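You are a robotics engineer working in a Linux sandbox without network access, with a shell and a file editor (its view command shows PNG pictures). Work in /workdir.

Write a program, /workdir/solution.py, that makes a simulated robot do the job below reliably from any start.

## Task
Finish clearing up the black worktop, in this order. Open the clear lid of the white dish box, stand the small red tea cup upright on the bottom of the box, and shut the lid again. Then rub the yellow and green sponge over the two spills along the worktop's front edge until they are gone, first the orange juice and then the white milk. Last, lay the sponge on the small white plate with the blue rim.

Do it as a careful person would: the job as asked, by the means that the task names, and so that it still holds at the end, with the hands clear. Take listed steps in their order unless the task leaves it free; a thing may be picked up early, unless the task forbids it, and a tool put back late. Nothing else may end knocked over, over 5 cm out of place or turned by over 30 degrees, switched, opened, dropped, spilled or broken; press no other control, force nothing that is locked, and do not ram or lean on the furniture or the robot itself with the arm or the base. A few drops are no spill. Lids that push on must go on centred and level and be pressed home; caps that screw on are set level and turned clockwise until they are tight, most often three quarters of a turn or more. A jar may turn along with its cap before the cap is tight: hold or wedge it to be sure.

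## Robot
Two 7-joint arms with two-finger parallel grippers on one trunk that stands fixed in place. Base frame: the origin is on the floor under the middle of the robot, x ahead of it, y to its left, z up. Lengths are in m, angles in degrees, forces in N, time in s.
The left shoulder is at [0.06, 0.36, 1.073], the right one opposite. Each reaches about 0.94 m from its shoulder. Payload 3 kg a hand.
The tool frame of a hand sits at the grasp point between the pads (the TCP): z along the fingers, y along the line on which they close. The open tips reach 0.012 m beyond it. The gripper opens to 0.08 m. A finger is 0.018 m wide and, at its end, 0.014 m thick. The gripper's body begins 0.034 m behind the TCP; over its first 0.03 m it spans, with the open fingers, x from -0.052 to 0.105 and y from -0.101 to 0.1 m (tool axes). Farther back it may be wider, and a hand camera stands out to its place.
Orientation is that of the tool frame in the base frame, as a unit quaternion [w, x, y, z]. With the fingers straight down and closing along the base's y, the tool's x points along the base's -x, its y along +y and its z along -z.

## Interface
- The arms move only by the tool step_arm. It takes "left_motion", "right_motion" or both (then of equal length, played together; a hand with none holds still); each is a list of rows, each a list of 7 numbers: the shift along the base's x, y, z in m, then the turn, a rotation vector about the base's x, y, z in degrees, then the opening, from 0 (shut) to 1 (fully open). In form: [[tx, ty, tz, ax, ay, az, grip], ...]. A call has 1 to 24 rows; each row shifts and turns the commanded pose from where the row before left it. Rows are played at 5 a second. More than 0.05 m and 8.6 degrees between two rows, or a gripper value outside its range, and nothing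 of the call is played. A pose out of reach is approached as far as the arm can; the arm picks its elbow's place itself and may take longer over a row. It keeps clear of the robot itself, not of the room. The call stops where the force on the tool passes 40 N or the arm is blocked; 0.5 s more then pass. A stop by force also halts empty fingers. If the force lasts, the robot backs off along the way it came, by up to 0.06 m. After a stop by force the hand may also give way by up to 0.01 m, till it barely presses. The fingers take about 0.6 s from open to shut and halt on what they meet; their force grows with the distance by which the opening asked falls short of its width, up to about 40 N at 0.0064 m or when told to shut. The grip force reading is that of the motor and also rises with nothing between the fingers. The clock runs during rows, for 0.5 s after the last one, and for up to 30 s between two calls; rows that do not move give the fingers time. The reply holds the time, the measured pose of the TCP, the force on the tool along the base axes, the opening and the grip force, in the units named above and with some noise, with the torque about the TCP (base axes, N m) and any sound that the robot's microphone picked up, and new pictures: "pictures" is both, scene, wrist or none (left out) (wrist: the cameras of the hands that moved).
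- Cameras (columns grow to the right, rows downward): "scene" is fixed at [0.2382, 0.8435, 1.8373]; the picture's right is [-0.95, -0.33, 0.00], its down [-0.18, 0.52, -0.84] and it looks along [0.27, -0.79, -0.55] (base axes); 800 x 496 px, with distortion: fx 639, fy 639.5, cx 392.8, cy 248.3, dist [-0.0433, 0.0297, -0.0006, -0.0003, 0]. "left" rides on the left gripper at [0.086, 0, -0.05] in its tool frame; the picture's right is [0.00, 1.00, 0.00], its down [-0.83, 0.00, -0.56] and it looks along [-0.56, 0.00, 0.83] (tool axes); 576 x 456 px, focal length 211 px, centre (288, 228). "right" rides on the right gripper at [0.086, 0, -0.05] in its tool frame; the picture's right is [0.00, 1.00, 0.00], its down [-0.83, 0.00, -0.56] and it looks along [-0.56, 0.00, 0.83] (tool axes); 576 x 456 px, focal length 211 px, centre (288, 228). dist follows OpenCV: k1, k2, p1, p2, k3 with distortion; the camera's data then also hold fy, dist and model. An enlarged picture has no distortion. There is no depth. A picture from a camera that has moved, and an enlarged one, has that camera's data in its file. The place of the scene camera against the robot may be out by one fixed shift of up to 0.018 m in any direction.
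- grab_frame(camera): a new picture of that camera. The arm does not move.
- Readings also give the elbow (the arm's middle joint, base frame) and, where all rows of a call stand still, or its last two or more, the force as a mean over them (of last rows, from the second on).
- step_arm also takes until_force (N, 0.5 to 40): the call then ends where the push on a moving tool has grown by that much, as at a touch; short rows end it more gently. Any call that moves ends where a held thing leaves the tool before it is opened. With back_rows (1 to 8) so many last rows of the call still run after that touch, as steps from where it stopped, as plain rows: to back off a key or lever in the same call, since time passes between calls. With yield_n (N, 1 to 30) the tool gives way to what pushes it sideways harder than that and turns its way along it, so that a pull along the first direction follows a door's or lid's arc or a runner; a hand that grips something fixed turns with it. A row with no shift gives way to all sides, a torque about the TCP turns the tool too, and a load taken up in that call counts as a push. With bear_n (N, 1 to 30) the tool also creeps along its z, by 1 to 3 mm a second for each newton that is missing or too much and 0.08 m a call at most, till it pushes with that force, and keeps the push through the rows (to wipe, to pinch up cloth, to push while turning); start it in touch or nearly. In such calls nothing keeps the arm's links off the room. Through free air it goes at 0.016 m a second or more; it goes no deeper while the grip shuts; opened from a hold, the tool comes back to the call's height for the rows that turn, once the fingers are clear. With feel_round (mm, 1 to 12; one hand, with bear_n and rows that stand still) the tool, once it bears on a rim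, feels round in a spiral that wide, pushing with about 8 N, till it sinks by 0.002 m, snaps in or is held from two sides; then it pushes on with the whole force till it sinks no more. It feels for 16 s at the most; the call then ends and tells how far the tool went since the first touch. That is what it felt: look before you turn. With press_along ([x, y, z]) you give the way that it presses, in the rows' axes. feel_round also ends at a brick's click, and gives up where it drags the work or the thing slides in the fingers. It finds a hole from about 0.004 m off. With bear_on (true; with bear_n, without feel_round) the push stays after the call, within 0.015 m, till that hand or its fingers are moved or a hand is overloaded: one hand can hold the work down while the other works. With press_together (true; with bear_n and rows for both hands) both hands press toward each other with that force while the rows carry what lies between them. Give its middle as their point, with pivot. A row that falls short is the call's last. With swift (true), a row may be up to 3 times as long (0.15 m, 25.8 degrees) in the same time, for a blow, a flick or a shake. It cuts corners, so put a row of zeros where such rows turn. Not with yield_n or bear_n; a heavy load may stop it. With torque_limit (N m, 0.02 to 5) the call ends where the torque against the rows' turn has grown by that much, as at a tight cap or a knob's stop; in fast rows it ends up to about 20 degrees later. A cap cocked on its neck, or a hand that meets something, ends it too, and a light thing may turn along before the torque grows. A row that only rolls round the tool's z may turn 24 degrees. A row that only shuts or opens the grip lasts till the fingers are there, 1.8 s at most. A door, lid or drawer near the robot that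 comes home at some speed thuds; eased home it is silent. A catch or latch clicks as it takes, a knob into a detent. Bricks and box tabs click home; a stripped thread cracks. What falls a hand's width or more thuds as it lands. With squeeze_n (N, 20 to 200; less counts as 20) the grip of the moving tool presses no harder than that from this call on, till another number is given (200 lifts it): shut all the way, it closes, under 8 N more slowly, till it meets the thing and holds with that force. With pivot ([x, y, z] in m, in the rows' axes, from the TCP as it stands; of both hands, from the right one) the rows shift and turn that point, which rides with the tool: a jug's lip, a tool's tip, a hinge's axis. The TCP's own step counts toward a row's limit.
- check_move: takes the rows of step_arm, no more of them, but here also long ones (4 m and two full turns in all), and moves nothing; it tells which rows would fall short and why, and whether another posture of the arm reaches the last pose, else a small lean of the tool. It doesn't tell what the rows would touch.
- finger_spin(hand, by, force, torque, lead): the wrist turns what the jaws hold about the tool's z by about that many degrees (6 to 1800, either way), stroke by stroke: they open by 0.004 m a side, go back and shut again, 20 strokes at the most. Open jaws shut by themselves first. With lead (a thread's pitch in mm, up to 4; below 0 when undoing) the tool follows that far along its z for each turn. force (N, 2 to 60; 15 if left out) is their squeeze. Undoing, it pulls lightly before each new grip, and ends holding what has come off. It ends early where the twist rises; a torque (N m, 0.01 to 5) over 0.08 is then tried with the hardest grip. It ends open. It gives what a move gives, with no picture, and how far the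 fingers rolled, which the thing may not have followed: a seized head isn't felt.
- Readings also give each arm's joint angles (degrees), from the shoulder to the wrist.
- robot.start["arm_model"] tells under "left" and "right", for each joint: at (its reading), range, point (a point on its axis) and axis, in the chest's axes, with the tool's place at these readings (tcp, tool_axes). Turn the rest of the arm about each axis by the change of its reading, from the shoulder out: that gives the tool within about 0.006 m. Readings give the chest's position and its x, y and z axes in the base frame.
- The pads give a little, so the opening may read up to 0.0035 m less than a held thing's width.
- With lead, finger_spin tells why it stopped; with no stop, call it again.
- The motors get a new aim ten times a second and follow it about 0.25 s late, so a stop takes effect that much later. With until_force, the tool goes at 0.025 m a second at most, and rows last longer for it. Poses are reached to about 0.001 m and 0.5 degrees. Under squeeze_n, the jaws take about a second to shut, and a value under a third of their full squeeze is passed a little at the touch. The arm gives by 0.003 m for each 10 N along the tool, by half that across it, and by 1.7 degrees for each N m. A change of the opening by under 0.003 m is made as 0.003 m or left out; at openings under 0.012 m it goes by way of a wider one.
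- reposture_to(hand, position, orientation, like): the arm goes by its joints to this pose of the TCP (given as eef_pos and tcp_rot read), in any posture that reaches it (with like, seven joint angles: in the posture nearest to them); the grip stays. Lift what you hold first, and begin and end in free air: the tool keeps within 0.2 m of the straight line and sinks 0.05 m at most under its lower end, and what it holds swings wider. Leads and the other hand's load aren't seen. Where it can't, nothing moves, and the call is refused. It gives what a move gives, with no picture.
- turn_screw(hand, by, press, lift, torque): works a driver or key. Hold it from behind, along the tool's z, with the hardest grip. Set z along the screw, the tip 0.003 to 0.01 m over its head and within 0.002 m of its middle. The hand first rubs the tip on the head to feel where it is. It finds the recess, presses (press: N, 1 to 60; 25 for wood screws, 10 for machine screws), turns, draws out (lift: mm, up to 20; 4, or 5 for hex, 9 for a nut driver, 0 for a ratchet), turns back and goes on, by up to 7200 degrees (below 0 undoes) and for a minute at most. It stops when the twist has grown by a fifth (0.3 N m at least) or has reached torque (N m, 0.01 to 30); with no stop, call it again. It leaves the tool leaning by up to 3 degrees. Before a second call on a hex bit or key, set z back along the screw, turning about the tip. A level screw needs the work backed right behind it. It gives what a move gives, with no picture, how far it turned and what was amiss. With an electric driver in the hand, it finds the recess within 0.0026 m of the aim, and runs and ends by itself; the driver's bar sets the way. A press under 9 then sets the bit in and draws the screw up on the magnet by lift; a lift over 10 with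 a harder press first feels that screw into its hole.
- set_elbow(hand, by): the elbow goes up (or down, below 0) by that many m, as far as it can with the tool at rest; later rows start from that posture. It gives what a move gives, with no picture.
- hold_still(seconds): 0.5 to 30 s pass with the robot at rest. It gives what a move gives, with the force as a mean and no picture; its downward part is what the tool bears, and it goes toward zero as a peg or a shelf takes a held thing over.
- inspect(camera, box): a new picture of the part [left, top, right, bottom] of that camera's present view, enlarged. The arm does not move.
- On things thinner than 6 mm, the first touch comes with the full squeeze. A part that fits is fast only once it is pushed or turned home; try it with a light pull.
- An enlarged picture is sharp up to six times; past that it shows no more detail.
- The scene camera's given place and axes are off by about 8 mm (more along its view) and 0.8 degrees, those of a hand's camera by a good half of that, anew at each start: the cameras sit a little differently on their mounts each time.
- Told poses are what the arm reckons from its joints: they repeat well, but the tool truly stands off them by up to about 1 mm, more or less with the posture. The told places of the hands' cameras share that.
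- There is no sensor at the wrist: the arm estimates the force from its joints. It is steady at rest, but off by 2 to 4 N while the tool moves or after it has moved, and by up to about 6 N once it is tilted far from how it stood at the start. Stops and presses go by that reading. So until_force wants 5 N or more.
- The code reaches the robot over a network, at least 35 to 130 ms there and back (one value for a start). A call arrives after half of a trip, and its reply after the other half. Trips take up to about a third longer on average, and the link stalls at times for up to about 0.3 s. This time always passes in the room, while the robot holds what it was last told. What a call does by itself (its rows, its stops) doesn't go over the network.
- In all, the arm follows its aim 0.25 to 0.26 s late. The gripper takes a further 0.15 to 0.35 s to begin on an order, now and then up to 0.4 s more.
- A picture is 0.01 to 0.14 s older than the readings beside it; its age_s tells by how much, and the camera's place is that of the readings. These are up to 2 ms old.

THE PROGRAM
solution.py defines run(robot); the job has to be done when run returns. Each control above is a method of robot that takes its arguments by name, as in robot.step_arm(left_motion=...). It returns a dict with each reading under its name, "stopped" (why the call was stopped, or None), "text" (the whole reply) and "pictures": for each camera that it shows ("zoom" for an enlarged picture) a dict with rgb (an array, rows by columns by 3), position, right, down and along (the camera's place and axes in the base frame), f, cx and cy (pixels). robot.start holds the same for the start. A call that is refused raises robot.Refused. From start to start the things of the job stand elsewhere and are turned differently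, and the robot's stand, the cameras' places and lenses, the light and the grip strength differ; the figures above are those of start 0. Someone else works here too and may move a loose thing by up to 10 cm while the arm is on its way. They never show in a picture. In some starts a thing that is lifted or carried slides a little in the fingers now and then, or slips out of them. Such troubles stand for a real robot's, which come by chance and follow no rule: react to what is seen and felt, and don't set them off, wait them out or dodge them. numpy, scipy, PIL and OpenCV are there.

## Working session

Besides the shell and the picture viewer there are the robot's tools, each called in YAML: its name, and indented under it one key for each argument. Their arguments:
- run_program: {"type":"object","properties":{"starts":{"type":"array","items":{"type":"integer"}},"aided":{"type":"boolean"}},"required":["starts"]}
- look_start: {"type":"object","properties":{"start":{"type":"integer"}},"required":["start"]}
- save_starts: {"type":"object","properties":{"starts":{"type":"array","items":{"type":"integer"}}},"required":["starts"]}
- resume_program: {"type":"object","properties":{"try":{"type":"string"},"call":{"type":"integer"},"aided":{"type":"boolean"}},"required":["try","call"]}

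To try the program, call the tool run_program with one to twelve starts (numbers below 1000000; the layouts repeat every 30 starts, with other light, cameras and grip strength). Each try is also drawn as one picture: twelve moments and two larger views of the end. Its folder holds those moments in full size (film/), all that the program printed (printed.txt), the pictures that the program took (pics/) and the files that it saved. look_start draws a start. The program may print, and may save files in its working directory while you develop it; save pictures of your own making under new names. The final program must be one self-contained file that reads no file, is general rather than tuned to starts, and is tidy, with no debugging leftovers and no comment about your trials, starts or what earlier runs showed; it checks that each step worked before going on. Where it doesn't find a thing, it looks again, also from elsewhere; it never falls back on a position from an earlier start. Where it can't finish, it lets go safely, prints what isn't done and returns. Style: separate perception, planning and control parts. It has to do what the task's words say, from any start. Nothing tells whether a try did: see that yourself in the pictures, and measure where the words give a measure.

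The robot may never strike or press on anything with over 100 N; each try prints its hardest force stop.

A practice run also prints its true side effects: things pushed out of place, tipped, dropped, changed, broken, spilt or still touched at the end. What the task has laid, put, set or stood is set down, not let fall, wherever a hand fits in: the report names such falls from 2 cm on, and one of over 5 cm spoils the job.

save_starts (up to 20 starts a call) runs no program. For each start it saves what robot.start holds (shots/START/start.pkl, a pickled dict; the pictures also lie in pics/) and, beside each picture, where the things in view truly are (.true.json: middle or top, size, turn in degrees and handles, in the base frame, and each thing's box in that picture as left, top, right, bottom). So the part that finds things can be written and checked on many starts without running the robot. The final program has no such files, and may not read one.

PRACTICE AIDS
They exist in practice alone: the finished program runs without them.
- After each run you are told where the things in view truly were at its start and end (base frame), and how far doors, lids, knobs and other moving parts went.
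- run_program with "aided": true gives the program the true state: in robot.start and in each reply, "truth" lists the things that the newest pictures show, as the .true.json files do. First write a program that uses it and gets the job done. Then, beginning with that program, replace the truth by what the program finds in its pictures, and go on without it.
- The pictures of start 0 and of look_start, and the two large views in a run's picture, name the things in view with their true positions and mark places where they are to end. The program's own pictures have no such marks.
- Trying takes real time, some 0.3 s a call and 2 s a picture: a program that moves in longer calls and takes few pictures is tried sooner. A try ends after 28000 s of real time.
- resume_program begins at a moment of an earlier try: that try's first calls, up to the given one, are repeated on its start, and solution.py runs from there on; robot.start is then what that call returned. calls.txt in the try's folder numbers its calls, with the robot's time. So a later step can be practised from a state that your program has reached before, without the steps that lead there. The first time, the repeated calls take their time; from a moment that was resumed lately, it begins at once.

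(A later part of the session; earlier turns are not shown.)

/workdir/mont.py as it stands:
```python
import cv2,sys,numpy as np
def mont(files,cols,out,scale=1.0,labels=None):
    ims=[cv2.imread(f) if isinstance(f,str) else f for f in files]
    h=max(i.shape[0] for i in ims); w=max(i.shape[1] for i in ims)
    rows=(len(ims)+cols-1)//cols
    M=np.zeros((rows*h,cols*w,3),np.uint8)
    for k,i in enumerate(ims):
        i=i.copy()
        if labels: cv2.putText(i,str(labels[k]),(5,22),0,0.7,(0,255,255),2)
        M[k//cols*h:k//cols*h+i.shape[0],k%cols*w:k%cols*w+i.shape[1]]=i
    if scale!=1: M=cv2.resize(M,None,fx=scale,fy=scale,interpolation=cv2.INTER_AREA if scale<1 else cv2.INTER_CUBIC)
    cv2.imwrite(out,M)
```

View /workdir/v/a.png

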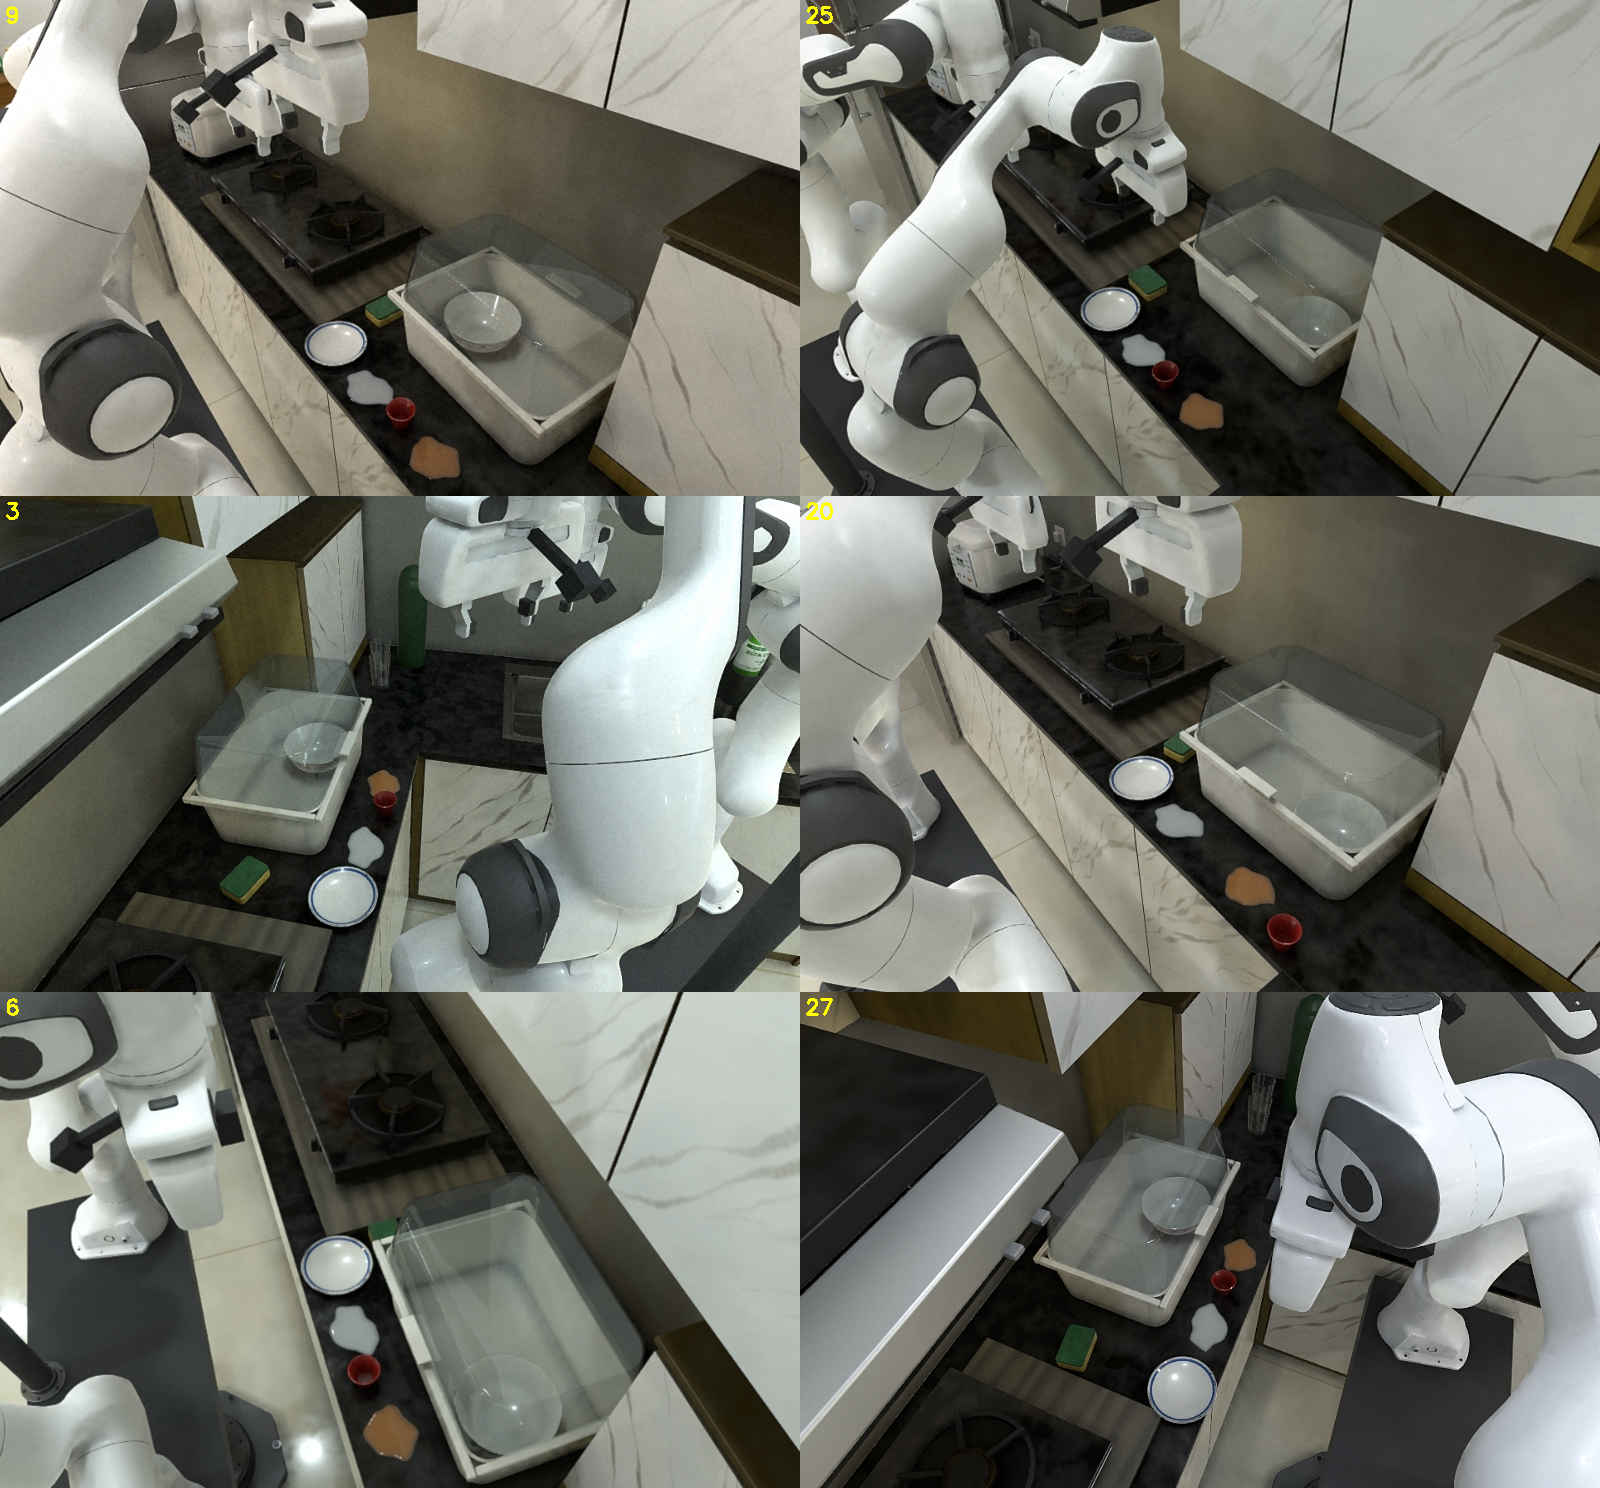

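View /workdir/v/b.png

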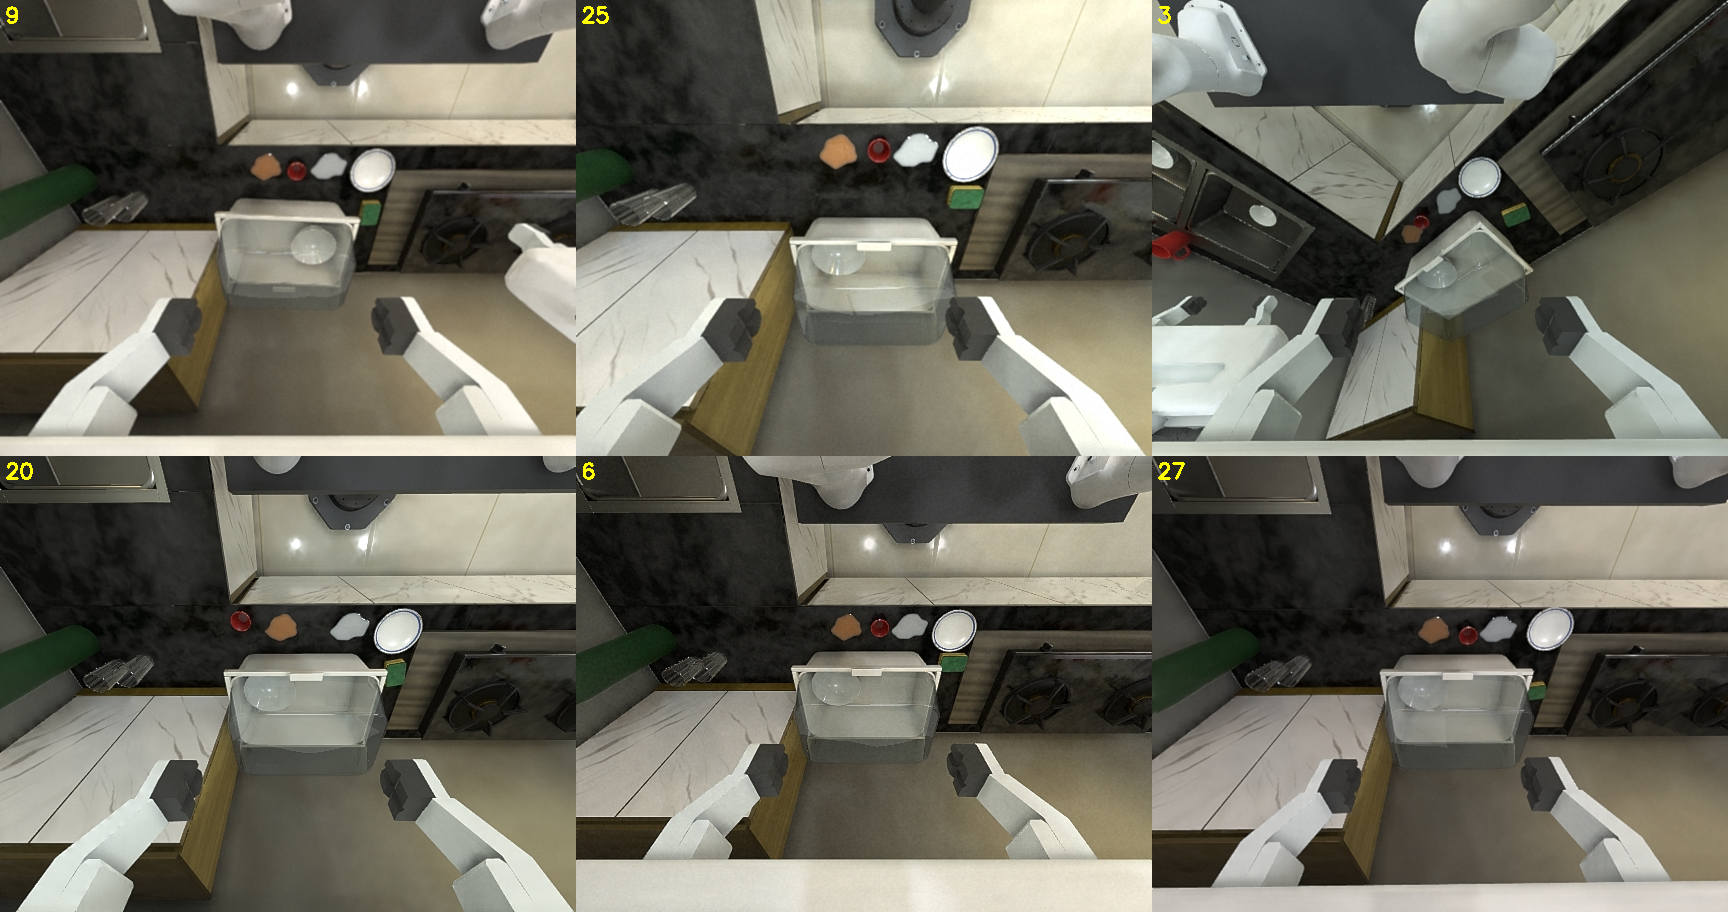

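```bash
cd /workdir; mkdir -p dev; cat > dev/base.py <<'E'
import numpy as np, cv2, time, pickle, os, sys
from scipy.spatial.transform import Rotation as Rot

def quat_to_mat(q): return Rot.from_quat([q[1], q[2], q[3], q[0]]).as_matrix()
def mat_to_quat(R):
    q = Rot.from_matrix(R).as_quat(); return [float(q[3]), float(q[0]), float(q[1]), float(q[2])]
def rot(axis, deg): 
    a=np.asarray(axis,float); return Rot.from_rotvec(a/np.linalg.norm(a)*np.radians(deg)).as_matrix()
X,Y,Z=np.eye(3)
DOWN=np.diag([-1.,1,-1])
class Dev:
    def __init__(s, robot):
        s.r=robot; s.last=robot.start; s.grip={h:min(1,robot.start[h+'_gripper_width']/0.08) for h in ('left','right')}
        s.truth={}
        s.note(robot.start)
    def note(s,r):
        if 'left_eef_pos' in r or 'right_eef_pos' in r: s.last={**s.last,**r}
        t=r.get('truth')
        if t:
            if isinstance(t,dict): t=t.get('things',t)
            for x in t: s.truth[x['name']]=x
        return r
    def pos(s,h): return np.array(s.last[h+'_eef_pos'])
    def R(s,h): return quat_to_mat(s.last[h+'_tcp_rot'])
    def rows(s,h,way,grip=None,v=0.04,w=8):
        p,R=s.pos(h),s.R(h); out=[]
        g=s.grip[h] if grip is None else grip
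        for p1,R1 in way:
            p1=np.asarray(p1,float); R1=R if R1 is None else R1
            rv=np.degrees(Rot.from_matrix(R1@R.T).as_rotvec())
            n=max(1,int(np.ceil(max(np.linalg.norm(p1-p)/v,np.linalg.norm(rv)/w))))
            out+=[[*map(float,(p1-p)/n),*map(float,rv/n),float(g)]]*n
            p,R=p1,R1
        return out
    def play(s,h,rows,pictures=None,**k):
        for i in range(0,len(rows),24):
            kk=dict(k)
            if pictures and i+24>=len(rows): kk['pictures']=pictures
            r=s.note(s.r.step_arm(**{h+'_motion':rows[i:i+24]},**kk))
            s.grip[h]=rows[min(len(rows),i+24)-1][6]
            if r['stopped']: print('STOP',r['stopped']); break
        return r
    def go(s,h,p,R=None,grip=None,v=0.04,w=8,**k): return s.play(h,s.rows(h,[(p,R)],grip,v,w),**k)
    def path(s,h,way,grip=None,v=0.04,w=8,**k): return s.play(h,s.rows(h,way,grip,v,w),**k)
    def setgrip(s,h,g,**k): return s.play(h,[[0,0,0,0,0,0,float(g)]]*2,**k)
    def show(s,h,tag=''):
        l=s.last; lid=s.truth.get('dish box lid',{})
        print(tag,'t',l['time'],h,l[h+'_eef_pos'],'F',l[h+'_force'],'w',l[h+'_gripper_width'],'gf',l[h+'_gripper_force'],'q',l[h+'_joint angles'],'lid',lid.get('now'),lid.get('pivot'))
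def project(pic,P):
    d=np.atleast_2d(P)-pic['position']; z=d@pic['along']; x=d@pic['right']/z; y=d@pic['down']/z
    if 'dist' in pic:
        k1,k2,p1,p2,k3=pic['dist']; r2=x*x+y*y; k=1+k1*r2+k2*r2**2+k3*r2**3
        x,y=x*k+2*p1*x*y+p2*(r2+2*x*x), y*k+p1*(r2+2*y*y)+2*p2*x*y
    return np.stack([pic['cx']+pic['f']*x,pic['cy']+pic.get('fy',pic['f'])*y],-1)
E
cat > dev/e1.py <<'E'
def run(robot):
    d=Dev(robot)
    print(os.getcwd(), os.path.exists('/workdir/dev/base.py'))
    print(robot.start.get('truth'))
    r=robot.inspect(camera='scene',box=[230,150,470,390]); print(r['text']); print({k:v for k,v in r['pictures']['zoom'].items() if k!='rgb'}, r['pictures']['zoom']['rgb'].shape)
    r=robot.inspect(camera='right',box=[190,160,400,330]); print({k:v for k,v in r['pictures']['zoom'].items() if k!='rgb'}, r['pictures']['zoom']['rgb'].shape)
    h=np.array(d.truth['dish box lid']['handles'][0])
    print(robot.check_move(right_motion=[[0.1,0,-0.3,0,-60,0,1],[0,0,-0.2,0,-30,0,1]])['text'])
    r=d.go('right',h+[-0.10,0,0.12],rot(Y,-20)@DOWN,pictures='both'); print(r['text'])
    robot.inspect(camera='right',box=[144,114,432,342])
    # side view from the left hand
    r=d.go('left',[h[0]+0.0,0.12,1.15],rot(Z,-90)@rot(Y,-35)@DOWN,pictures='both'); print(r['text'])
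    robot.inspect(camera='left',box=[144,114,432,342])
E
cat > mk.sh <<'E'
#!/bin/bash
cd /workdir; cat dev/base.py "$@" > solution.py; python3 -m py_compile solution.py
E
chmod +x mk.sh; ./mk.sh dev/e1.py
```

```text
(no output)
```

run_program:
  starts: [0]
  aided: true

```text
start 0: the program ran to its end; ended at 7 s after 7 calls; force stops 0; side effects: none; picture: runs/003_start0/film.png
truly, at the start (base frame, m): dish box lid middle [0.787, -0.335, 1.081], turned to -0.0 degrees (shut 0.0, open 80.0); tea cup middle [0.557, -0.305, 0.842], turned 177.0 degrees; dish box top [0.79, -0.335, 0.825], turned -90.0 degrees; sponge middle [0.816, 0.001, 0.836]; plate middle [0.57, -0.03, 0.831], turned -90.0 degrees; cooker hood fan switch middle [0.602, 0.145, 1.559], slid to -0.0 (shut 0.0, open 0.014); cooker hood light switch middle [0.602, 0.185, 1.559], slid to -0.0 (shut 0.0, open 0.014)
truly, at the end (base frame, m): dish box lid middle [0.787, -0.335, 1.081], turned to -0.0 degrees (shut 0.0, open 80.0); tea cup middle [0.557, -0.305, 0.842], turned 177.0 degrees; sponge middle [0.816, 0.001, 0.836]; plate middle [0.57, -0.03, 0.831], turned -90.0 degrees; dish box middle [0.79, -0.335, 0.904], turned -90.0 degrees; noodle bowl middle [0.76, -0.448, 0.864], turned -90.0 degrees; cooker hood fan switch middle [0.602, 0.145, 1.559], slid to -0.0 (shut 0.0, open 0.014); cooker hood light switch middle [0.602, 0.185, 1.559], slid to -0.0 (shut 0.0, open 0.014)
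truly, parts that move: dish box lid turns from 0 (shut) to 80 (open) degrees: -0 at the start, -0 to -0 on the way, -0 at the end; cooker hood fan switch slides from 0 (shut) to 14 (open) mm: -0 at the start, -0 to -0 on the way, -0 at the end; cooker hood light switch slides from 0 (shut) to 14 (open) mm: -0 at the start, -0 to -0 on the way, -0 at the end
hut_open': [0.0, 0.014]}, {'name': 'cooker hood light switch', 'centre': [0.602, 0.185, 1.559], 'handles': [[0.6, 0.185, 1.559]], 'moves': 'slides', 'axis': [0.0, 0.0, 1.0], 'now': -0.0, 'shut_open': [0.0, 0.014]}]
2.07 times; it has an f, cx and cy of its own
{'position': array([0.2382, 0.8435, 1.8373]), 'right': array([-0.9455, -0.3256,  0.    ]), 'down': array([-0.178 ,  0.5167, -0.8374]), 'along': array([ 0.2727, -0.7918, -0.5465]), 'f': 1324.2, 'cx': 489.2, 'cy': 204.1, 'age_s': 0.092} (499, 800, 3)
{'position': array([ 0.2789, -0.3196,  1.519 ]), 'right': array([-9.e-04,  1.e+00, -6.e-04]), 'down': array([0.8257, 0.0011, 0.564 ]), 'along': array([ 0.564 ,  0.    , -0.8257]), 'f': 566.6, 'cx': 269.2, 'cy': 182.4, 'age_s': 0.023} (456, 576, 3)
right hand would fall short: row 2 (row 2: joint 2, 5 at its end (1 is at the shoulder); short by 0.073 m and 12.0 degrees; another posture of the arm reaches the last pose)
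time: 3.1
left_eef_pos: [0.3346, 0.0182, 1.439]
left_tcp_rot: [0.0, -0.001, 1.0, 0.0]
left_force: [1.5, 0.6, 0.8]
left_torque: [-0.09, 0.17, 0.06]
left_gripper_width: 0.08
left_gripper_force: 0.0
left_joint angles: [43.8, -6.3, 6.4, 68.9, 0.8, 117.4, 50.6]
left_elbow: [0.0869, 0.321, 1.3961]
right_eef_pos: [0.524, -0.3351, 1.1294]
right_tcp_rot: [0.173, 0.001, 0.985, -0.001]
right_force: [-3.0, 1.1, 1.4]
right_torque: [-0.22, -0.29, -0.09]
right_gripper_width: 0.08
right_gripper_force: 0.0
right_joint angles: [1.2, -26.7, 2.0, 143.3, -0.5, 43.5, 3.7]
right_elbow: [-0.0081, -0.359, 1.3919]
right joints allow a turn about the tool's z of: [160.0, -250.0]
chest position: [-0.0003, -0.0, 1.073]
chest axes: [[1.0, 0.0, 0.0003], [0.0, 1.0, -0.0001], [-0.0003, 0.0001, 1.0]]
time: 6.4
left_eef_pos: [0.6261, 0.1203, 1.1487]
left_tcp_rot: [0.211, 0.675, 0.675, -0.214]
left_force: [1.1, -0.7, 1.1]
left_torque: [0.16, 0.02, -0.03]
left_gripper_width: 0.08
left_gripper_force: 0.1
left_joint angles: [41.1, 4.9, -27.8, 106.7, 40.2, 66.0, -92.4]
left_elbow: [0.1609, 0.323, 1.3819]
right_eef_pos: [0.525, -0.3353, 1.1287]
right_tcp_rot: [0.173, 0.001, 0.985, -0.002]
right_force: [-2.3, 0.1, 0.4]
right_torque: [-0.07, -0.27, -0.08]
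right_gripper_width: 0.08
right_gripper_force: 0.0
right_joint angles: [1.2, -26.7, 2.0, 143.4, -0.6, 43.4, 3.7]
right_elbow: [-0.0081, -0.359, 1.3919]
left joints allow a turn about the tool's z of: [110.0, -210.0]
chest position: [0.0005, -0.0001, 1.073]
chest axes: [[1.0, 0.0, -0.0003], [0.0, 1.0, 0.0001], [0.0003, -0.0001, 1.0]]
```

```bash
cd /workdir; ls -R runs/003_start0; head -c 300 runs/003_start0/printed.txt; cat runs/003_start0/calls.txt; python3 -c "
from mont import *
import glob
f=sorted(glob.glob('runs/003_start0/pics/*zoom*.png')); print(f)
mont(f,2,'v/a.png')
"
```

```text
runs/003_start0:
calls.txt
film
film.png
pics
printed.txt
solution.py

runs/003_start0/film:
00_0s.png
01_0s.png
02_3s.png
03_3s.png
04_3s.png
05_3s.png
06_6s.png
07_6s.png
08_6s.png
09_6s.png
10_7s.png
11_7s.png

runs/003_start0/pics:
000_left.json
000_left.png
000_right.json
000_right.png
000_scene.json
000_scene.png
001_zoom.json
001_zoom.png
002_zoom.json
002_zoom.png
004_right.json
004_right.png
004_scene.json
004_scene.png
005_zoom.json
005_zoom.png
006_left.json
006_left.png
006_scene.json
006_scene.png
007_zoom.json
007_zoom.png
/workdir/runs/003_start0 True
[{'name': 'dish box lid', 'centre': [0.787, -0.335, 1.081], 'handles': [[0.625, -0.335, 1.009]], 'moves': 'turns', 'axis': [0.0, 1.0, 0.0], 'pivot': [0.94, -0.335, 0.989], 'now': -0.0, 'shut_open': [0.0, 80.0]}, {'name': 'tea cup', 'centre': [0.557, -0.305, 0.842], 'siz1 0.1 s inspect
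2 0.3 s inspect
3 0.4 s check_move
4 3.1 s step_arm
5 3.2 s inspect
6 6.4 s step_arm
7 6.6 s inspect
['runs/003_start0/pics/001_zoom.png', 'runs/003_start0/pics/002_zoom.png', 'runs/003_start0/pics/005_zoom.png', 'runs/003_start0/pics/007_zoom.png']
```

View /workdir/v/a.png

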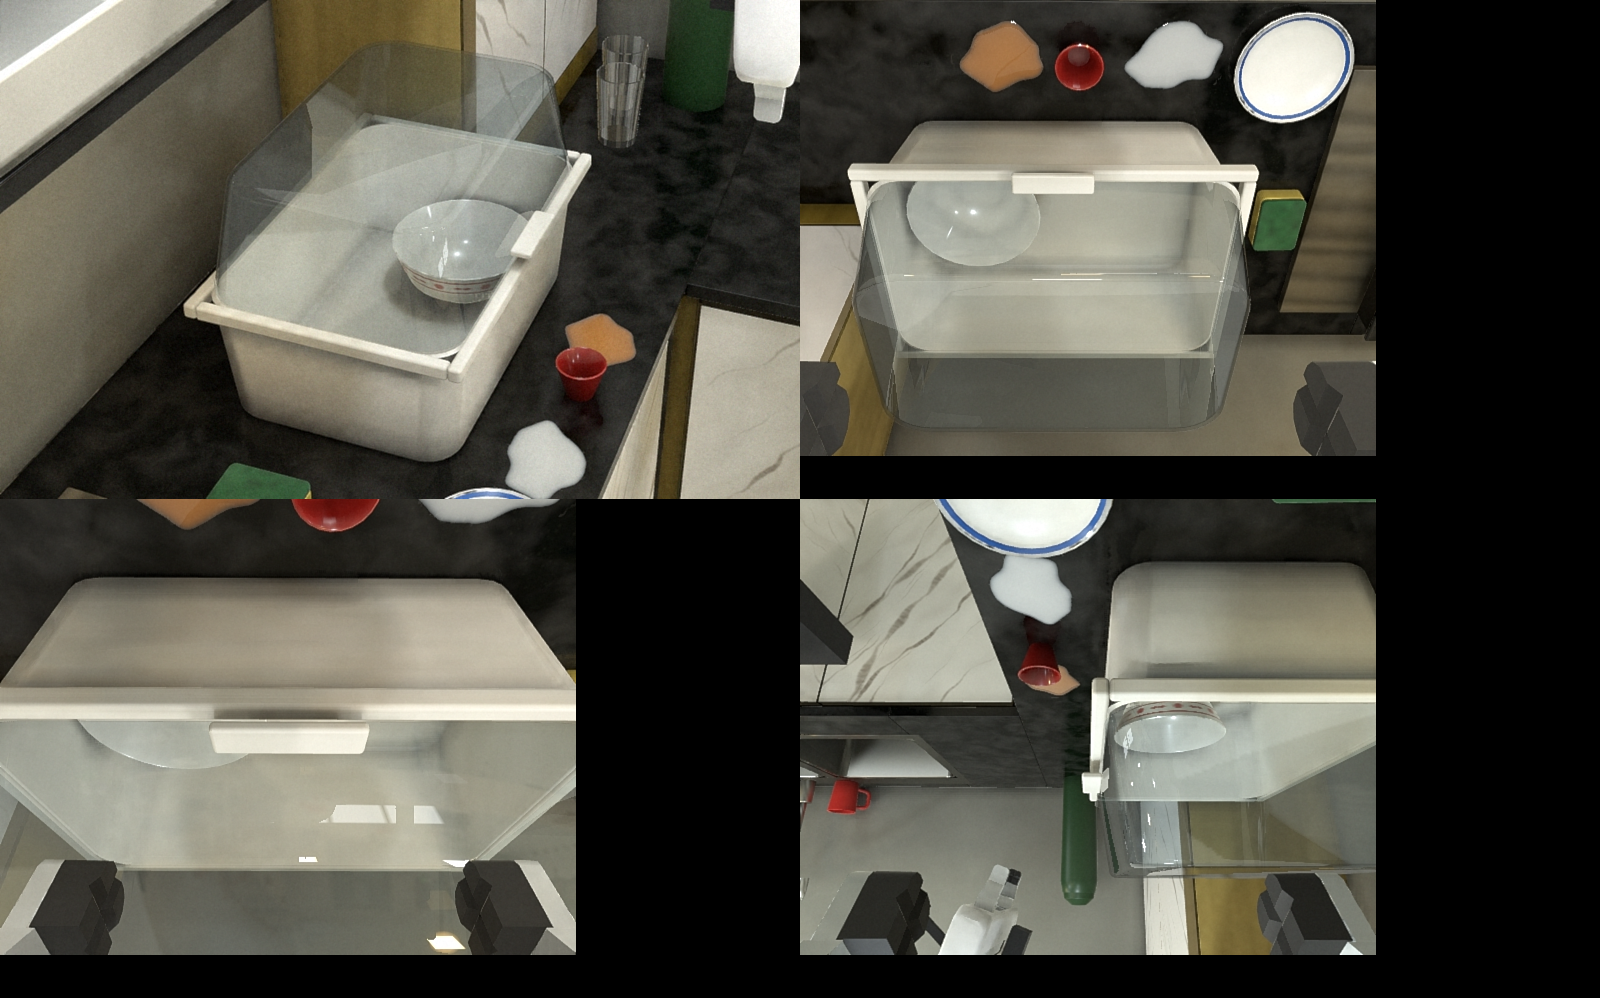

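```bash
cd /workdir; cat >> dev/base.py <<'E'
CAM_OFF=np.array([0.086,0,-0.05])
def cam_pose(eye,target,heading=None):
    """tool pose that puts the hand camera at eye looking at target; picture right level"""
    a=np.asarray(target,float)-eye; a/=np.linalg.norm(a)
    if heading is None: heading=np.degrees(np.arctan2(a[1],a[0]))
    fwd=rot(Z,heading)@X
    pitch=np.degrees(np.arctan2(a@fwd,-a[2]))-34.3
    R=rot(Z,heading)@rot(Y,-pitch)@DOWN
    return np.asarray(eye)-R@CAM_OFF,R
def zoom_at(d,h,P,half):
    pic=d.r.grab_frame(camera=h)['pictures'][h]
    u,v=project(pic,P)[0]
    return d.r.inspect(camera=h,box=[int(max(0,u-half*1.263)),int(max(0,v-half)),int(min(576,u+half*1.263)),int(min(456,v+half))])
E
cat > dev/e1.py <<'E'
def run(robot):
    d=Dev(robot)
    h=np.array(d.truth['dish box lid']['handles'][0])
    p,R=cam_pose(np.array([0.615,0.05,1.003]),h,-90)
    d.go('left',p+[-0.1,0.1,0.2],rot(Z,-90)@rot(Y,-35)@DOWN); d.show('left')
    d.go('left',p,R); d.show('left')
    zoom_at(d,'left',h,30)
    p,R=cam_pose(np.array([0.76,0.12,1.08]),h+[0.15,0,0.07],-90)
    d.go('left',p,R); d.show('left')
    zoom_at(d,'left',h+[0.15,0,0.05],150)
    d.go('left',p+[-0.25,0.1,0.1],rot(Z,-90)@rot(Y,-35)@DOWN); d.show('left')
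    p,R=cam_pose(h+[-0.02,0,0.27],h,0)
    d.go('right',p+[0,0,0.05],R); d.show('right')
    d.go('right',p,R); d.show('right')
    zoom_at(d,'right',h,50)
    p,R=cam_pose(h+[-0.16,0,0.0],h,0)
    d.go('right',p+[-0.08,0,0.15],rot(Y,-20)@DOWN); d.show('right')
    d.go('right',p,R); d.show('right')
    zoom_at(d,'right',h,70)
E
./mk.sh dev/e1.py
```

```text
(no output)
```

run_program:
  starts: [0]
  aided: true

```text
start 0: the program ran to its end; ended at 19 s after 16 calls; force stops 0; side effects: none; picture: runs/004_start0/film.png
truly, at the start (base frame, m): dish box lid middle [0.787, -0.335, 1.081], turned to -0.0 degrees (shut 0.0, open 80.0); tea cup middle [0.557, -0.305, 0.842], turned 177.0 degrees; dish box top [0.79, -0.335, 0.825], turned -90.0 degrees; sponge middle [0.816, 0.001, 0.836]; plate middle [0.57, -0.03, 0.831], turned -90.0 degrees; cooker hood fan switch middle [0.602, 0.145, 1.559], slid to -0.0 (shut 0.0, open 0.014); cooker hood light switch middle [0.602, 0.185, 1.559], slid to -0.0 (shut 0.0, open 0.014)
truly, at the end (base frame, m): dish box lid middle [0.787, -0.335, 1.081], turned to -0.0 degrees (shut 0.0, open 80.0); tea cup middle [0.557, -0.305, 0.842], turned 177.0 degrees; sponge middle [0.816, 0.001, 0.836]; plate middle [0.57, -0.03, 0.831], turned -90.0 degrees; dish box middle [0.79, -0.335, 0.904], turned -90.0 degrees; noodle bowl middle [0.76, -0.448, 0.864], turned -90.0 degrees; cooker hood fan switch middle [0.602, 0.145, 1.559], slid to -0.0 (shut 0.0, open 0.014); cooker hood light switch middle [0.602, 0.185, 1.559], slid to -0.0 (shut 0.0, open 0.014)
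truly, parts that move: dish box lid turns from 0 (shut) to 80 (open) degrees: -0 at the start, -0 to -0 on the way, -0 at the end; cooker hood fan switch slides from 0 (shut) to 14 (open) mm: -0 at the start, -0 to -0 on the way, -0 at the end; cooker hood light switch slides from 0 (shut) to 14 (open) mm: -0 at the start, -0 to -0 on the way, -0 at the end; gas hob right knob turns from 0 (shut) to 160 (open) degrees: 0 at the start, 0 to 0 on the way, 0 at the end
 t 3.0 left [0.5154, 0.0612, 1.2472] F [1.2, -0.4, 0.6] w 0.08 gf 0.0 q [52.2, -14.3, -25.0, 114.6, 27.9, 64.0, -72.6] lid -0.0 [0.94, -0.335, 0.989]
 t 5.0 left [0.6143, -0.0379, 1.0468] F [1.0, -1.8, 0.8] w 0.08 gf 0.1 q [52.1, 19.7, -28.3, 108.3, 80.7, 57.7, -113.4] lid -0.0 [0.94, -0.335, 0.989]
 t 7.0 left [0.7595, 0.0288, 1.1225] F [1.5, -2.0, 0.4] w 0.08 gf 0.1 q [35.9, 37.4, -31.4, 73.4, 76.6, 77.5, -100.4] lid -0.0 [0.94, -0.335, 0.989]
 t 9.5 left [0.5102, 0.1306, 1.2219] F [1.2, -0.7, 0.7] w 0.08 gf 0.1 q [52.1, -21.4, -30.5, 123.0, 24.3, 63.1, -76.4] lid -0.0 [0.94, -0.335, 0.989]
STOP stopped in row 10 (right hand): the arm was blocked; the commanded pose is now the measured one
 t 12.0 right [0.6044, -0.3325, 1.2829] F [-1.8, -0.5, -1.4] w 0.08 gf 0.0 q [1.4, 23.2, 1.6, 52.2, 0.6, 129.1, 3.2] lid -0.0 [0.94, -0.335, 0.989]
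STOP stopped in row 2 (right hand): the arm was blocked (hand on something outside); the commanded pose is now the measured one
 t 14.4 right [0.5929, -0.3317, 1.2822] F [0.1, 0.2, -0.5] w 0.08 gf 0.1 q [1.4, 19.5, 1.6, 58.0, 0.8, 127.2, 3.1] lid -0.0 [0.94, -0.335, 0.989]
 t 16.6 right [0.4746, -0.3353, 1.2014] F [-0.4, 1.2, 0.5] w 0.08 gf 0.1 q [1.5, -38.2, 1.9, 141.2, 0.2, 57.2, 2.9] lid -0.0 [0.94, -0.335, 0.989]
 t 18.4 right [0.5544, -0.335, 1.052] F [-0.1, -0.1, -0.7] w 0.08 gf 0.0 q [-16.5, -11.2, 20.5, 163.0, 1.7, -27.9, 3.7] lid -0.0 [0.94, -0.335, 0.989]
```

```bash
cd /workdir; R=$(ls -d runs/*|tail -1); cat $R/printed.txt; python3 -c "
from mont import *
import glob
f=sorted(glob.glob('$R/pics/*zoom*.png')); print(f)
for x in f: print(open(x[:-3]+'json').read())
mont(f,2,'v/a.png',1.3)
"
```

```text
 t 3.0 left [0.5154, 0.0612, 1.2472] F [1.2, -0.4, 0.6] w 0.08 gf 0.0 q [52.2, -14.3, -25.0, 114.6, 27.9, 64.0, -72.6] lid -0.0 [0.94, -0.335, 0.989]
 t 5.0 left [0.6143, -0.0379, 1.0468] F [1.0, -1.8, 0.8] w 0.08 gf 0.1 q [52.1, 19.7, -28.3, 108.3, 80.7, 57.7, -113.4] lid -0.0 [0.94, -0.335, 0.989]
 t 7.0 left [0.7595, 0.0288, 1.1225] F [1.5, -2.0, 0.4] w 0.08 gf 0.1 q [35.9, 37.4, -31.4, 73.4, 76.6, 77.5, -100.4] lid -0.0 [0.94, -0.335, 0.989]
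 t 9.5 left [0.5102, 0.1306, 1.2219] F [1.2, -0.7, 0.7] w 0.08 gf 0.1 q [52.1, -21.4, -30.5, 123.0, 24.3, 63.1, -76.4] lid -0.0 [0.94, -0.335, 0.989]
STOP stopped in row 10 (right hand): the arm was blocked; the commanded pose is now the measured one
 t 12.0 right [0.6044, -0.3325, 1.2829] F [-1.8, -0.5, -1.4] w 0.08 gf 0.0 q [1.4, 23.2, 1.6, 52.2, 0.6, 129.1, 3.2] lid -0.0 [0.94, -0.335, 0.989]
STOP stopped in row 2 (right hand): the arm was blocked (hand on something outside); the commanded pose is now the measured one
 t 14.4 right [0.5929, -0.3317, 1.2822] F [0.1, 0.2, -0.5] w 0.08 gf 0.1 q [1.4, 19.5, 1.6, 58.0, 0.8, 127.2, 3.1] lid -0.0 [0.94, -0.335, 0.989]
 t 16.6 right [0.4746, -0.3353, 1.2014] F [-0.4, 1.2, 0.5] w 0.08 gf 0.1 q [1.5, -38.2, 1.9, 141.2, 0.2, 57.2, 2.9] lid -0.0 [0.94, -0.335, 0.989]
 t 18.4 right [0.5544, -0.335, 1.052] F [-0.1, -0.1, -0.7] w 0.08 gf 0.0 q [-16.5, -11.2, 20.5, 163.0, 1.7, -27.9, 3.7] lid -0.0 [0.94, -0.335, 0.989]
['runs/004_start0/pics/005_zoom.png', 'runs/004_start0/pics/008_zoom.png', 'runs/004_start0/pics/014_zoom.png', 'runs/004_start0/pics/019_zoom.png']
{"position": [0.6144, 0.0502, 1.0031], "right": [1.0, 0.0013, -0.003], "down": [0.003, 0.0128, 0.9999], "along": [0.0014, -0.9999, 0.0128], "f": 1600.9, "cx": 250.1, "cy": 228.0, "age_s": 0.046}
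{"position": [0.7599, 0.1189, 1.0802], "right": [1.0, 0.0047, 0.0004], "down": [-0.0004, -0.0002, 1.0], "along": [0.0047, -1.0, -0.0002], "f": 321.0, "cx": 279.6, "cy": 243.2, "age_s": 0.036}
{"position": [0.5366, -0.332, 1.364], "right": [-0.0062, 1.0, 0.0002], "down": [0.986, 0.0061, 0.1665], "along": [0.1665, 0.0012, -0.986], "f": 958.0, "cx": 299.3, "cy": 155.4, "age_s": 0.049}
{"position": [0.4648, -0.3351, 1.0093], "right": [-0.0016, 1.0, -0.0016], "down": [-0.0, 0.0016, 1.0], "along": [1.0, 0.0016, 0.0], "f": 687.4, "cx": 289.6, "cy": 231.3, "age_s": 0.042}
```

View /workdir/v/a.png

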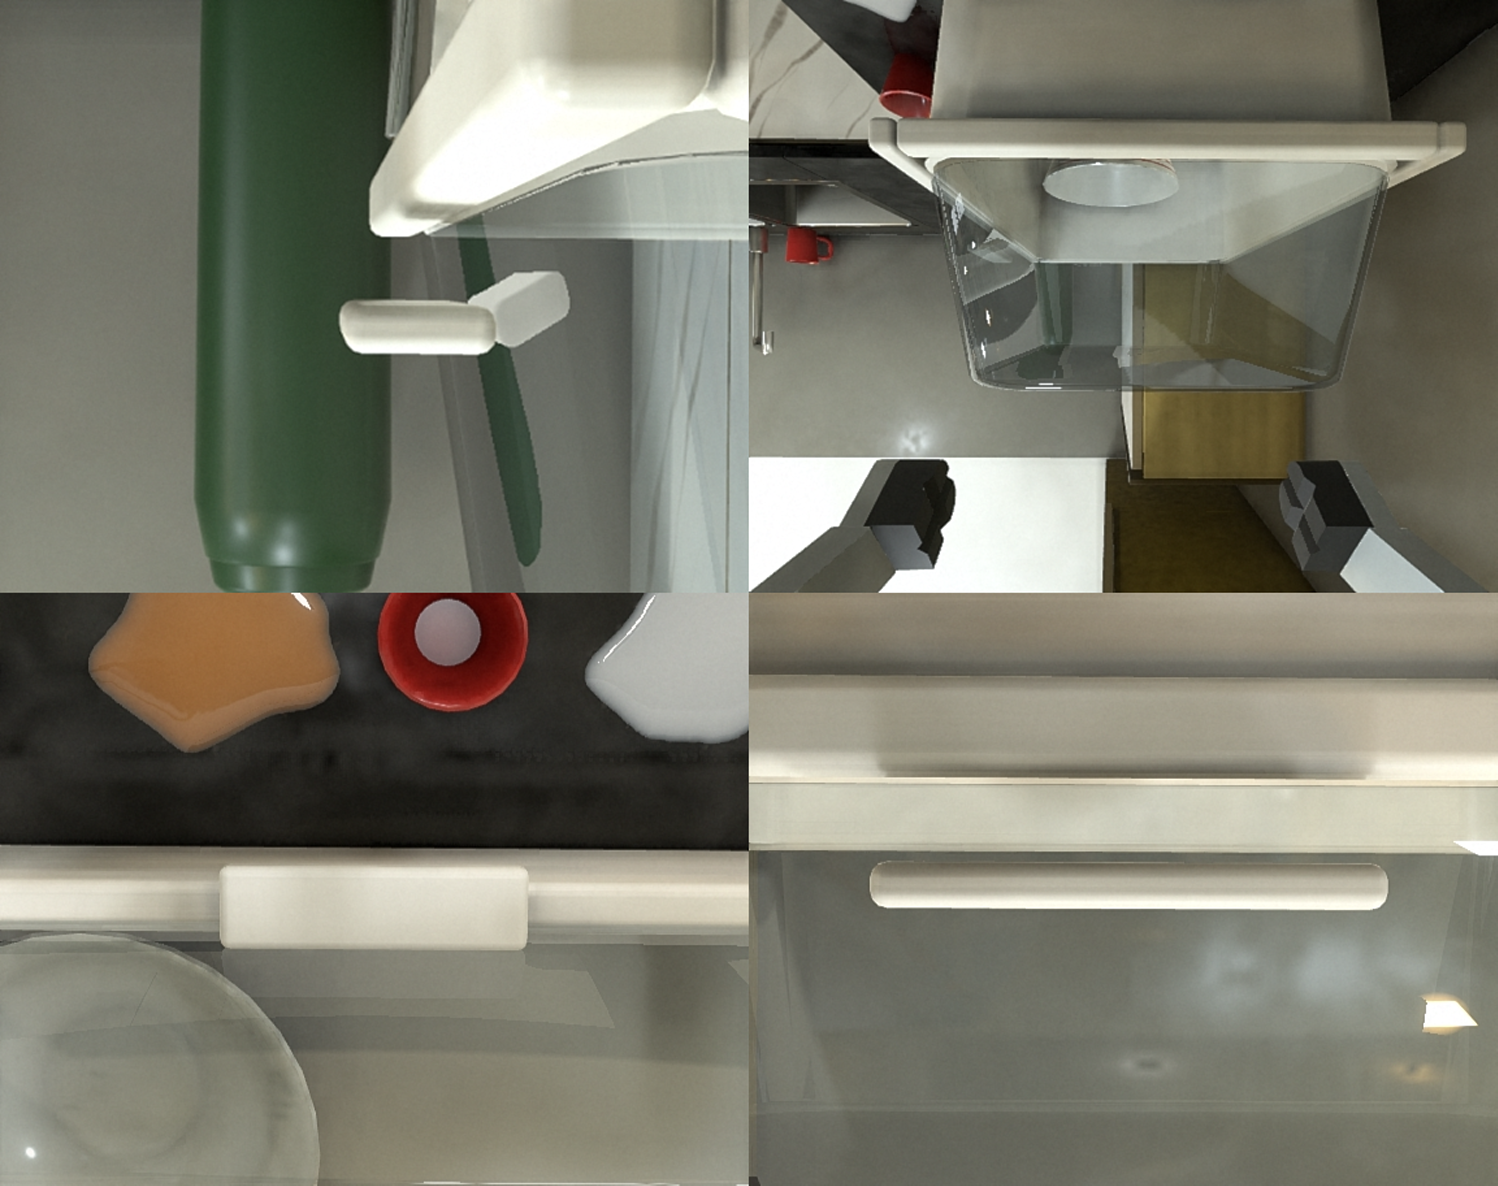

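```bash
cd /workdir; cat > geo.py <<'E'
import sys; sys.path.insert(0,'/workdir/dev')
from base import *
import json
def truth(s):
    th={}
    for c in ['scene','right','left']:
        for t in json.load(open(f'/workdir/shots/{s}/pics/000_{c}.true.json'))['things']: th.setdefault(t['name'],t)
    return th
def start(s): return pickle.load(open(f'/workdir/shots/{s}/start.pkl','rb'))
def toK(s):
    """R,t with K = R@base+t ; K = start 0's base frame"""
    th=truth(s); p=np.array(th['plate']['centre'])
    if s%30==27: p=np.array([0.52,0.02,0.831])
    R=rot(Z,-45) if s%30 in (3,8,19,21) else np.eye(3)
    return R,np.array([0.57,-0.03,0.831])-R@p
def ray(pic,uv):
    K=np.array([[pic['f'],0,pic['cx']],[0,pic.get('fy',pic['f']),pic['cy']],[0,0,1]])
    x,y=cv2.undistortPoints(np.array([[uv]],float),K,np.array(pic.get('dist',np.zeros(5)),float))[0,0]
    d=x*np.array(pic['right'])+y*np.array(pic['down'])+np.array(pic['along']); return d/np.linalg.norm(d)
def tri(obs):
    A=np.zeros((3,3));b=np.zeros(3);L=[]
    for s,c,uv in obs:
        pic=start(s)['pictures'][c]; R,t=toK(s); o=R@pic['position']+t; d=R@ray(pic,uv)
        M=np.eye(3)-np.outer(d,d); A+=M; b+=M@o; L.append((M,o))
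    P=np.linalg.solve(A,b); return P.round(3),[round(float(np.linalg.norm(M@(P-o))),3) for M,o in L]
def plane(s,c,uv,z):
    pic=start(s)['pictures'][c]; R,t=toK(s); o=R@pic['position']+t; d=R@ray(pic,uv); return (o+d*(z-o[2])/d[2]).round(3)
def loadpic(f):
    p=json.load(open(f[:-3]+'json')); p={k:(np.array(v) if isinstance(v,list) else v) for k,v in p.items()}
    p['rgb']=cv2.imread(f)[:,:,::-1].copy(); return p
E
python3 - <<'E'
from geo import *
print('cupboard corner',tri([(25,'scene',(380,50)),(9,'scene',(417,50)),(27,'scene',(257,80))]))
print('side cab top',tri([(25,'scene',(583,220)),(9,'scene',(664,233)),(3,'scene',(303,66)),(20,'scene',(692,143))]))
print('side cab bottom',tri([(25,'scene',(538,412)),(9,'scene',(590,462)),(20,'scene',(607,386))]))
print('hood corner top',tri([(27,'scene',(262,137)),(3,'scene',(229,64)),(0,'scene',(339,70))]))
print('hood corner bot',tri([(27,'scene',(278,172)),(3,'scene',(237,85)),(0,'scene',(342,92))]))
print('front edge',plane(0,'right',(400,160),0.82),plane(0,'right',(213,158),0.82),plane(25,'right',(400,124),0.82))
print('back edge',plane(0,'right',(385,284),0.82),plane(25,'right',(400,280),0.82),plane(0,'left',(290,296),0.82))
print('mat',plane(25,'right',(426,153),0.82),plane(25,'right',(396,268),0.82))
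print('hob',plane(25,'right',(459,179),0.9),plane(25,'right',(424,280),0.9))
print('hob',tri([(25,'right',(459,179)),(25,'scene',(297,253))]))
for s in range(30):
    R,t=toK(s); th=truth(s); f=lambda p:(R@np.array(p)+t).round(3)[:2]
    c=np.array(th['sponge']['corners']); e=[c[1]-c[0],c[2]-c[1]]; e=max(e,key=lambda v:np.linalg.norm(v[:2])); e=R@e
    print(s,'origin',t.round(2)[:2],'cup',f(th['tea cup']['centre']),'sponge',f(th['sponge']['centre']),round((np.degrees(np.arctan2(e[1],e[0]))+90)%180-90),'piv',f(th['dish box lid']['pivot']))
E
```

```text
cupboard corner (array([ 0.774, -0.094,  1.512]), [0.006, 0.011, 0.006])
side cab top (array([ 0.806, -0.586,  1.358]), [0.021, 0.007, 0.005, 0.015])
side cab bottom (array([ 0.861, -0.578,  0.751]), [0.012, 0.007, 0.007])
hood corner top (array([0.606, 0.079, 1.592]), [0.03, 0.004, 0.034])
hood corner bot (array([0.594, 0.089, 1.568]), [0.023, 0.011, 0.031])
front edge [0.485 0.048 0.82 ] [ 0.479 -0.565  0.82 ] [ 0.486 -0.033  0.82 ]
back edge [1.087 0.155 0.82 ] [1.104 0.151 0.82 ] [1.111 0.03  0.82 ]
mat [0.563 0.066 0.82 ] [1.031 0.112 0.82 ]
hob [0.612 0.131 0.9  ] [1.015 0.181 0.9  ]
hob (array([ 0.56 , -0.021,  1.062]), [0.018, 0.018])
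0 origin [0. 0.] cup [ 0.557 -0.305] sponge [0.816 0.001] 1 piv [ 0.94  -0.335]
1 origin [ 0.1  -0.05] cup [ 0.518 -0.294] sponge [ 0.787 -0.041] 87 piv [ 0.94  -0.335]
2 origin [0.1 0. ] cup [ 0.562 -0.306] sponge [ 0.761 -0.051] -6 piv [ 0.94  -0.335]
3 origin [ 0.   -0.05] cup [ 0.536 -0.307] sponge [ 0.796 -0.027] 72 piv [ 0.94  -0.335]
4 origin [ 0.1  -0.05] cup [ 0.549 -0.29 ] sponge [ 0.848 -0.023] -27 piv [ 0.94  -0.335]
5 origin [0.05 0.  ] cup [ 0.576 -0.296] sponge [ 0.762 -0.017] 63 piv [ 0.94  -0.335]
6 origin [ 0.1  -0.05] cup [ 0.549 -0.29 ] sponge [ 0.692 -0.007] -90 piv [ 0.94  -0.335]
7 origin [0.1 0. ] cup [ 0.549 -0.29 ] sponge [ 0.748 -0.001] 25 piv [ 0.94  -0.335]
8 origin [ 0.   -0.05] cup [ 0.568 -0.274] sponge [ 0.729 -0.004] -37 piv [ 0.94  -0.335]
9 origin [ 0.1  -0.05] cup [ 0.562 -0.297] sponge [ 0.74  -0.005] 1 piv [ 0.678 -0.328]
10 origin [0. 0.] cup [ 0.515 -0.28 ] sponge [ 0.767 -0.033] -45 piv [ 0.94  -0.335]
11 origin [ 0.   -0.05] cup [ 0.581 -0.299] sponge [ 0.769 -0.009] -69 piv [ 0.94  -0.335]
12 origin [ 0.05 -0.05] cup [ 0.549 -0.29 ] sponge [ 0.876 -0.035] 34 piv [ 0.94  -0.335]
13 origin [ 0.15 -0.05] cup [ 0.564 -0.301] sponge [ 0.749 -0.01 ] 11 piv [ 0.94  -0.335]
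14 origin [ 0.1  -0.05] cup [ 0.549 -0.29 ] sponge [ 0.859 -0.01 ] 1 piv [ 0.94  -0.335]
15 origin [ 0.05 -0.05] cup [ 0.574 -0.298] sponge [ 0.877 -0.037] 24 piv [ 0.94  -0.335]
16 origin [ 0.1  -0.05] cup [ 0.521 -0.294] sponge [ 0.783 -0.036] 21 piv [ 0.94  -0.335]
17 origin [0. 0.] cup [ 0.549 -0.29 ] sponge [ 0.865 -0.026] 72 piv [ 0.94  -0.335]
18 origin [ 0.1  -0.05] cup [ 0.527 -0.283] sponge [ 0.755 -0.021] 6 piv [ 0.94  -0.335]
19 origin [ 0.   -0.05] cup [ 0.53  -0.283] sponge [ 0.718 -0.009] 67 piv [ 0.94  -0.335]
20 origin [ 0.05 -0.05] cup [ 0.525 -0.527] sponge [0.725 0.003] 12 piv [ 0.94  -0.335]
21 origin [ 0.   -0.05] cup [ 0.521 -0.521] sponge [ 0.766 -0.029] -25 piv [ 0.94  -0.335]
22 origin [ 0.15 -0.05] cup [ 0.549 -0.513] sponge [ 0.816 -0.006] -45 piv [ 0.94  -0.335]
23 origin [0.05 0.  ] cup [ 0.568 -0.278] sponge [ 0.847 -0.032] -41 piv [ 0.94  -0.335]
24 origin [ 0.05 -0.05] cup [ 0.518 -0.297] sponge [ 0.797 -0.007] 71 piv [ 0.94  -0.335]
25 origin [ 0.05 -0.05] cup [ 0.549 -0.29 ] sponge [ 0.699 -0.011] -90 piv [ 1.069 -0.311]
26 origin [ 0.1  -0.05] cup [ 0.549 -0.29 ] sponge [ 0.875 -0.002] 5 piv [ 0.94  -0.335]
27 origin [ 0.05 -0.05] cup [ 0.565 -0.291] sponge [ 0.813 -0.008] -80 piv [ 0.94  -0.335]
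28 origin [ 0.05 -0.05] cup [ 0.529 -0.509] sponge [ 0.841 -0.014] -87 piv [ 0.94  -0.335]
29 origin [ 0.05 -0.05] cup [ 0.549 -0.29 ] sponge [ 0.786 -0.02 ] 60 piv [ 0.94  -0.335]
```

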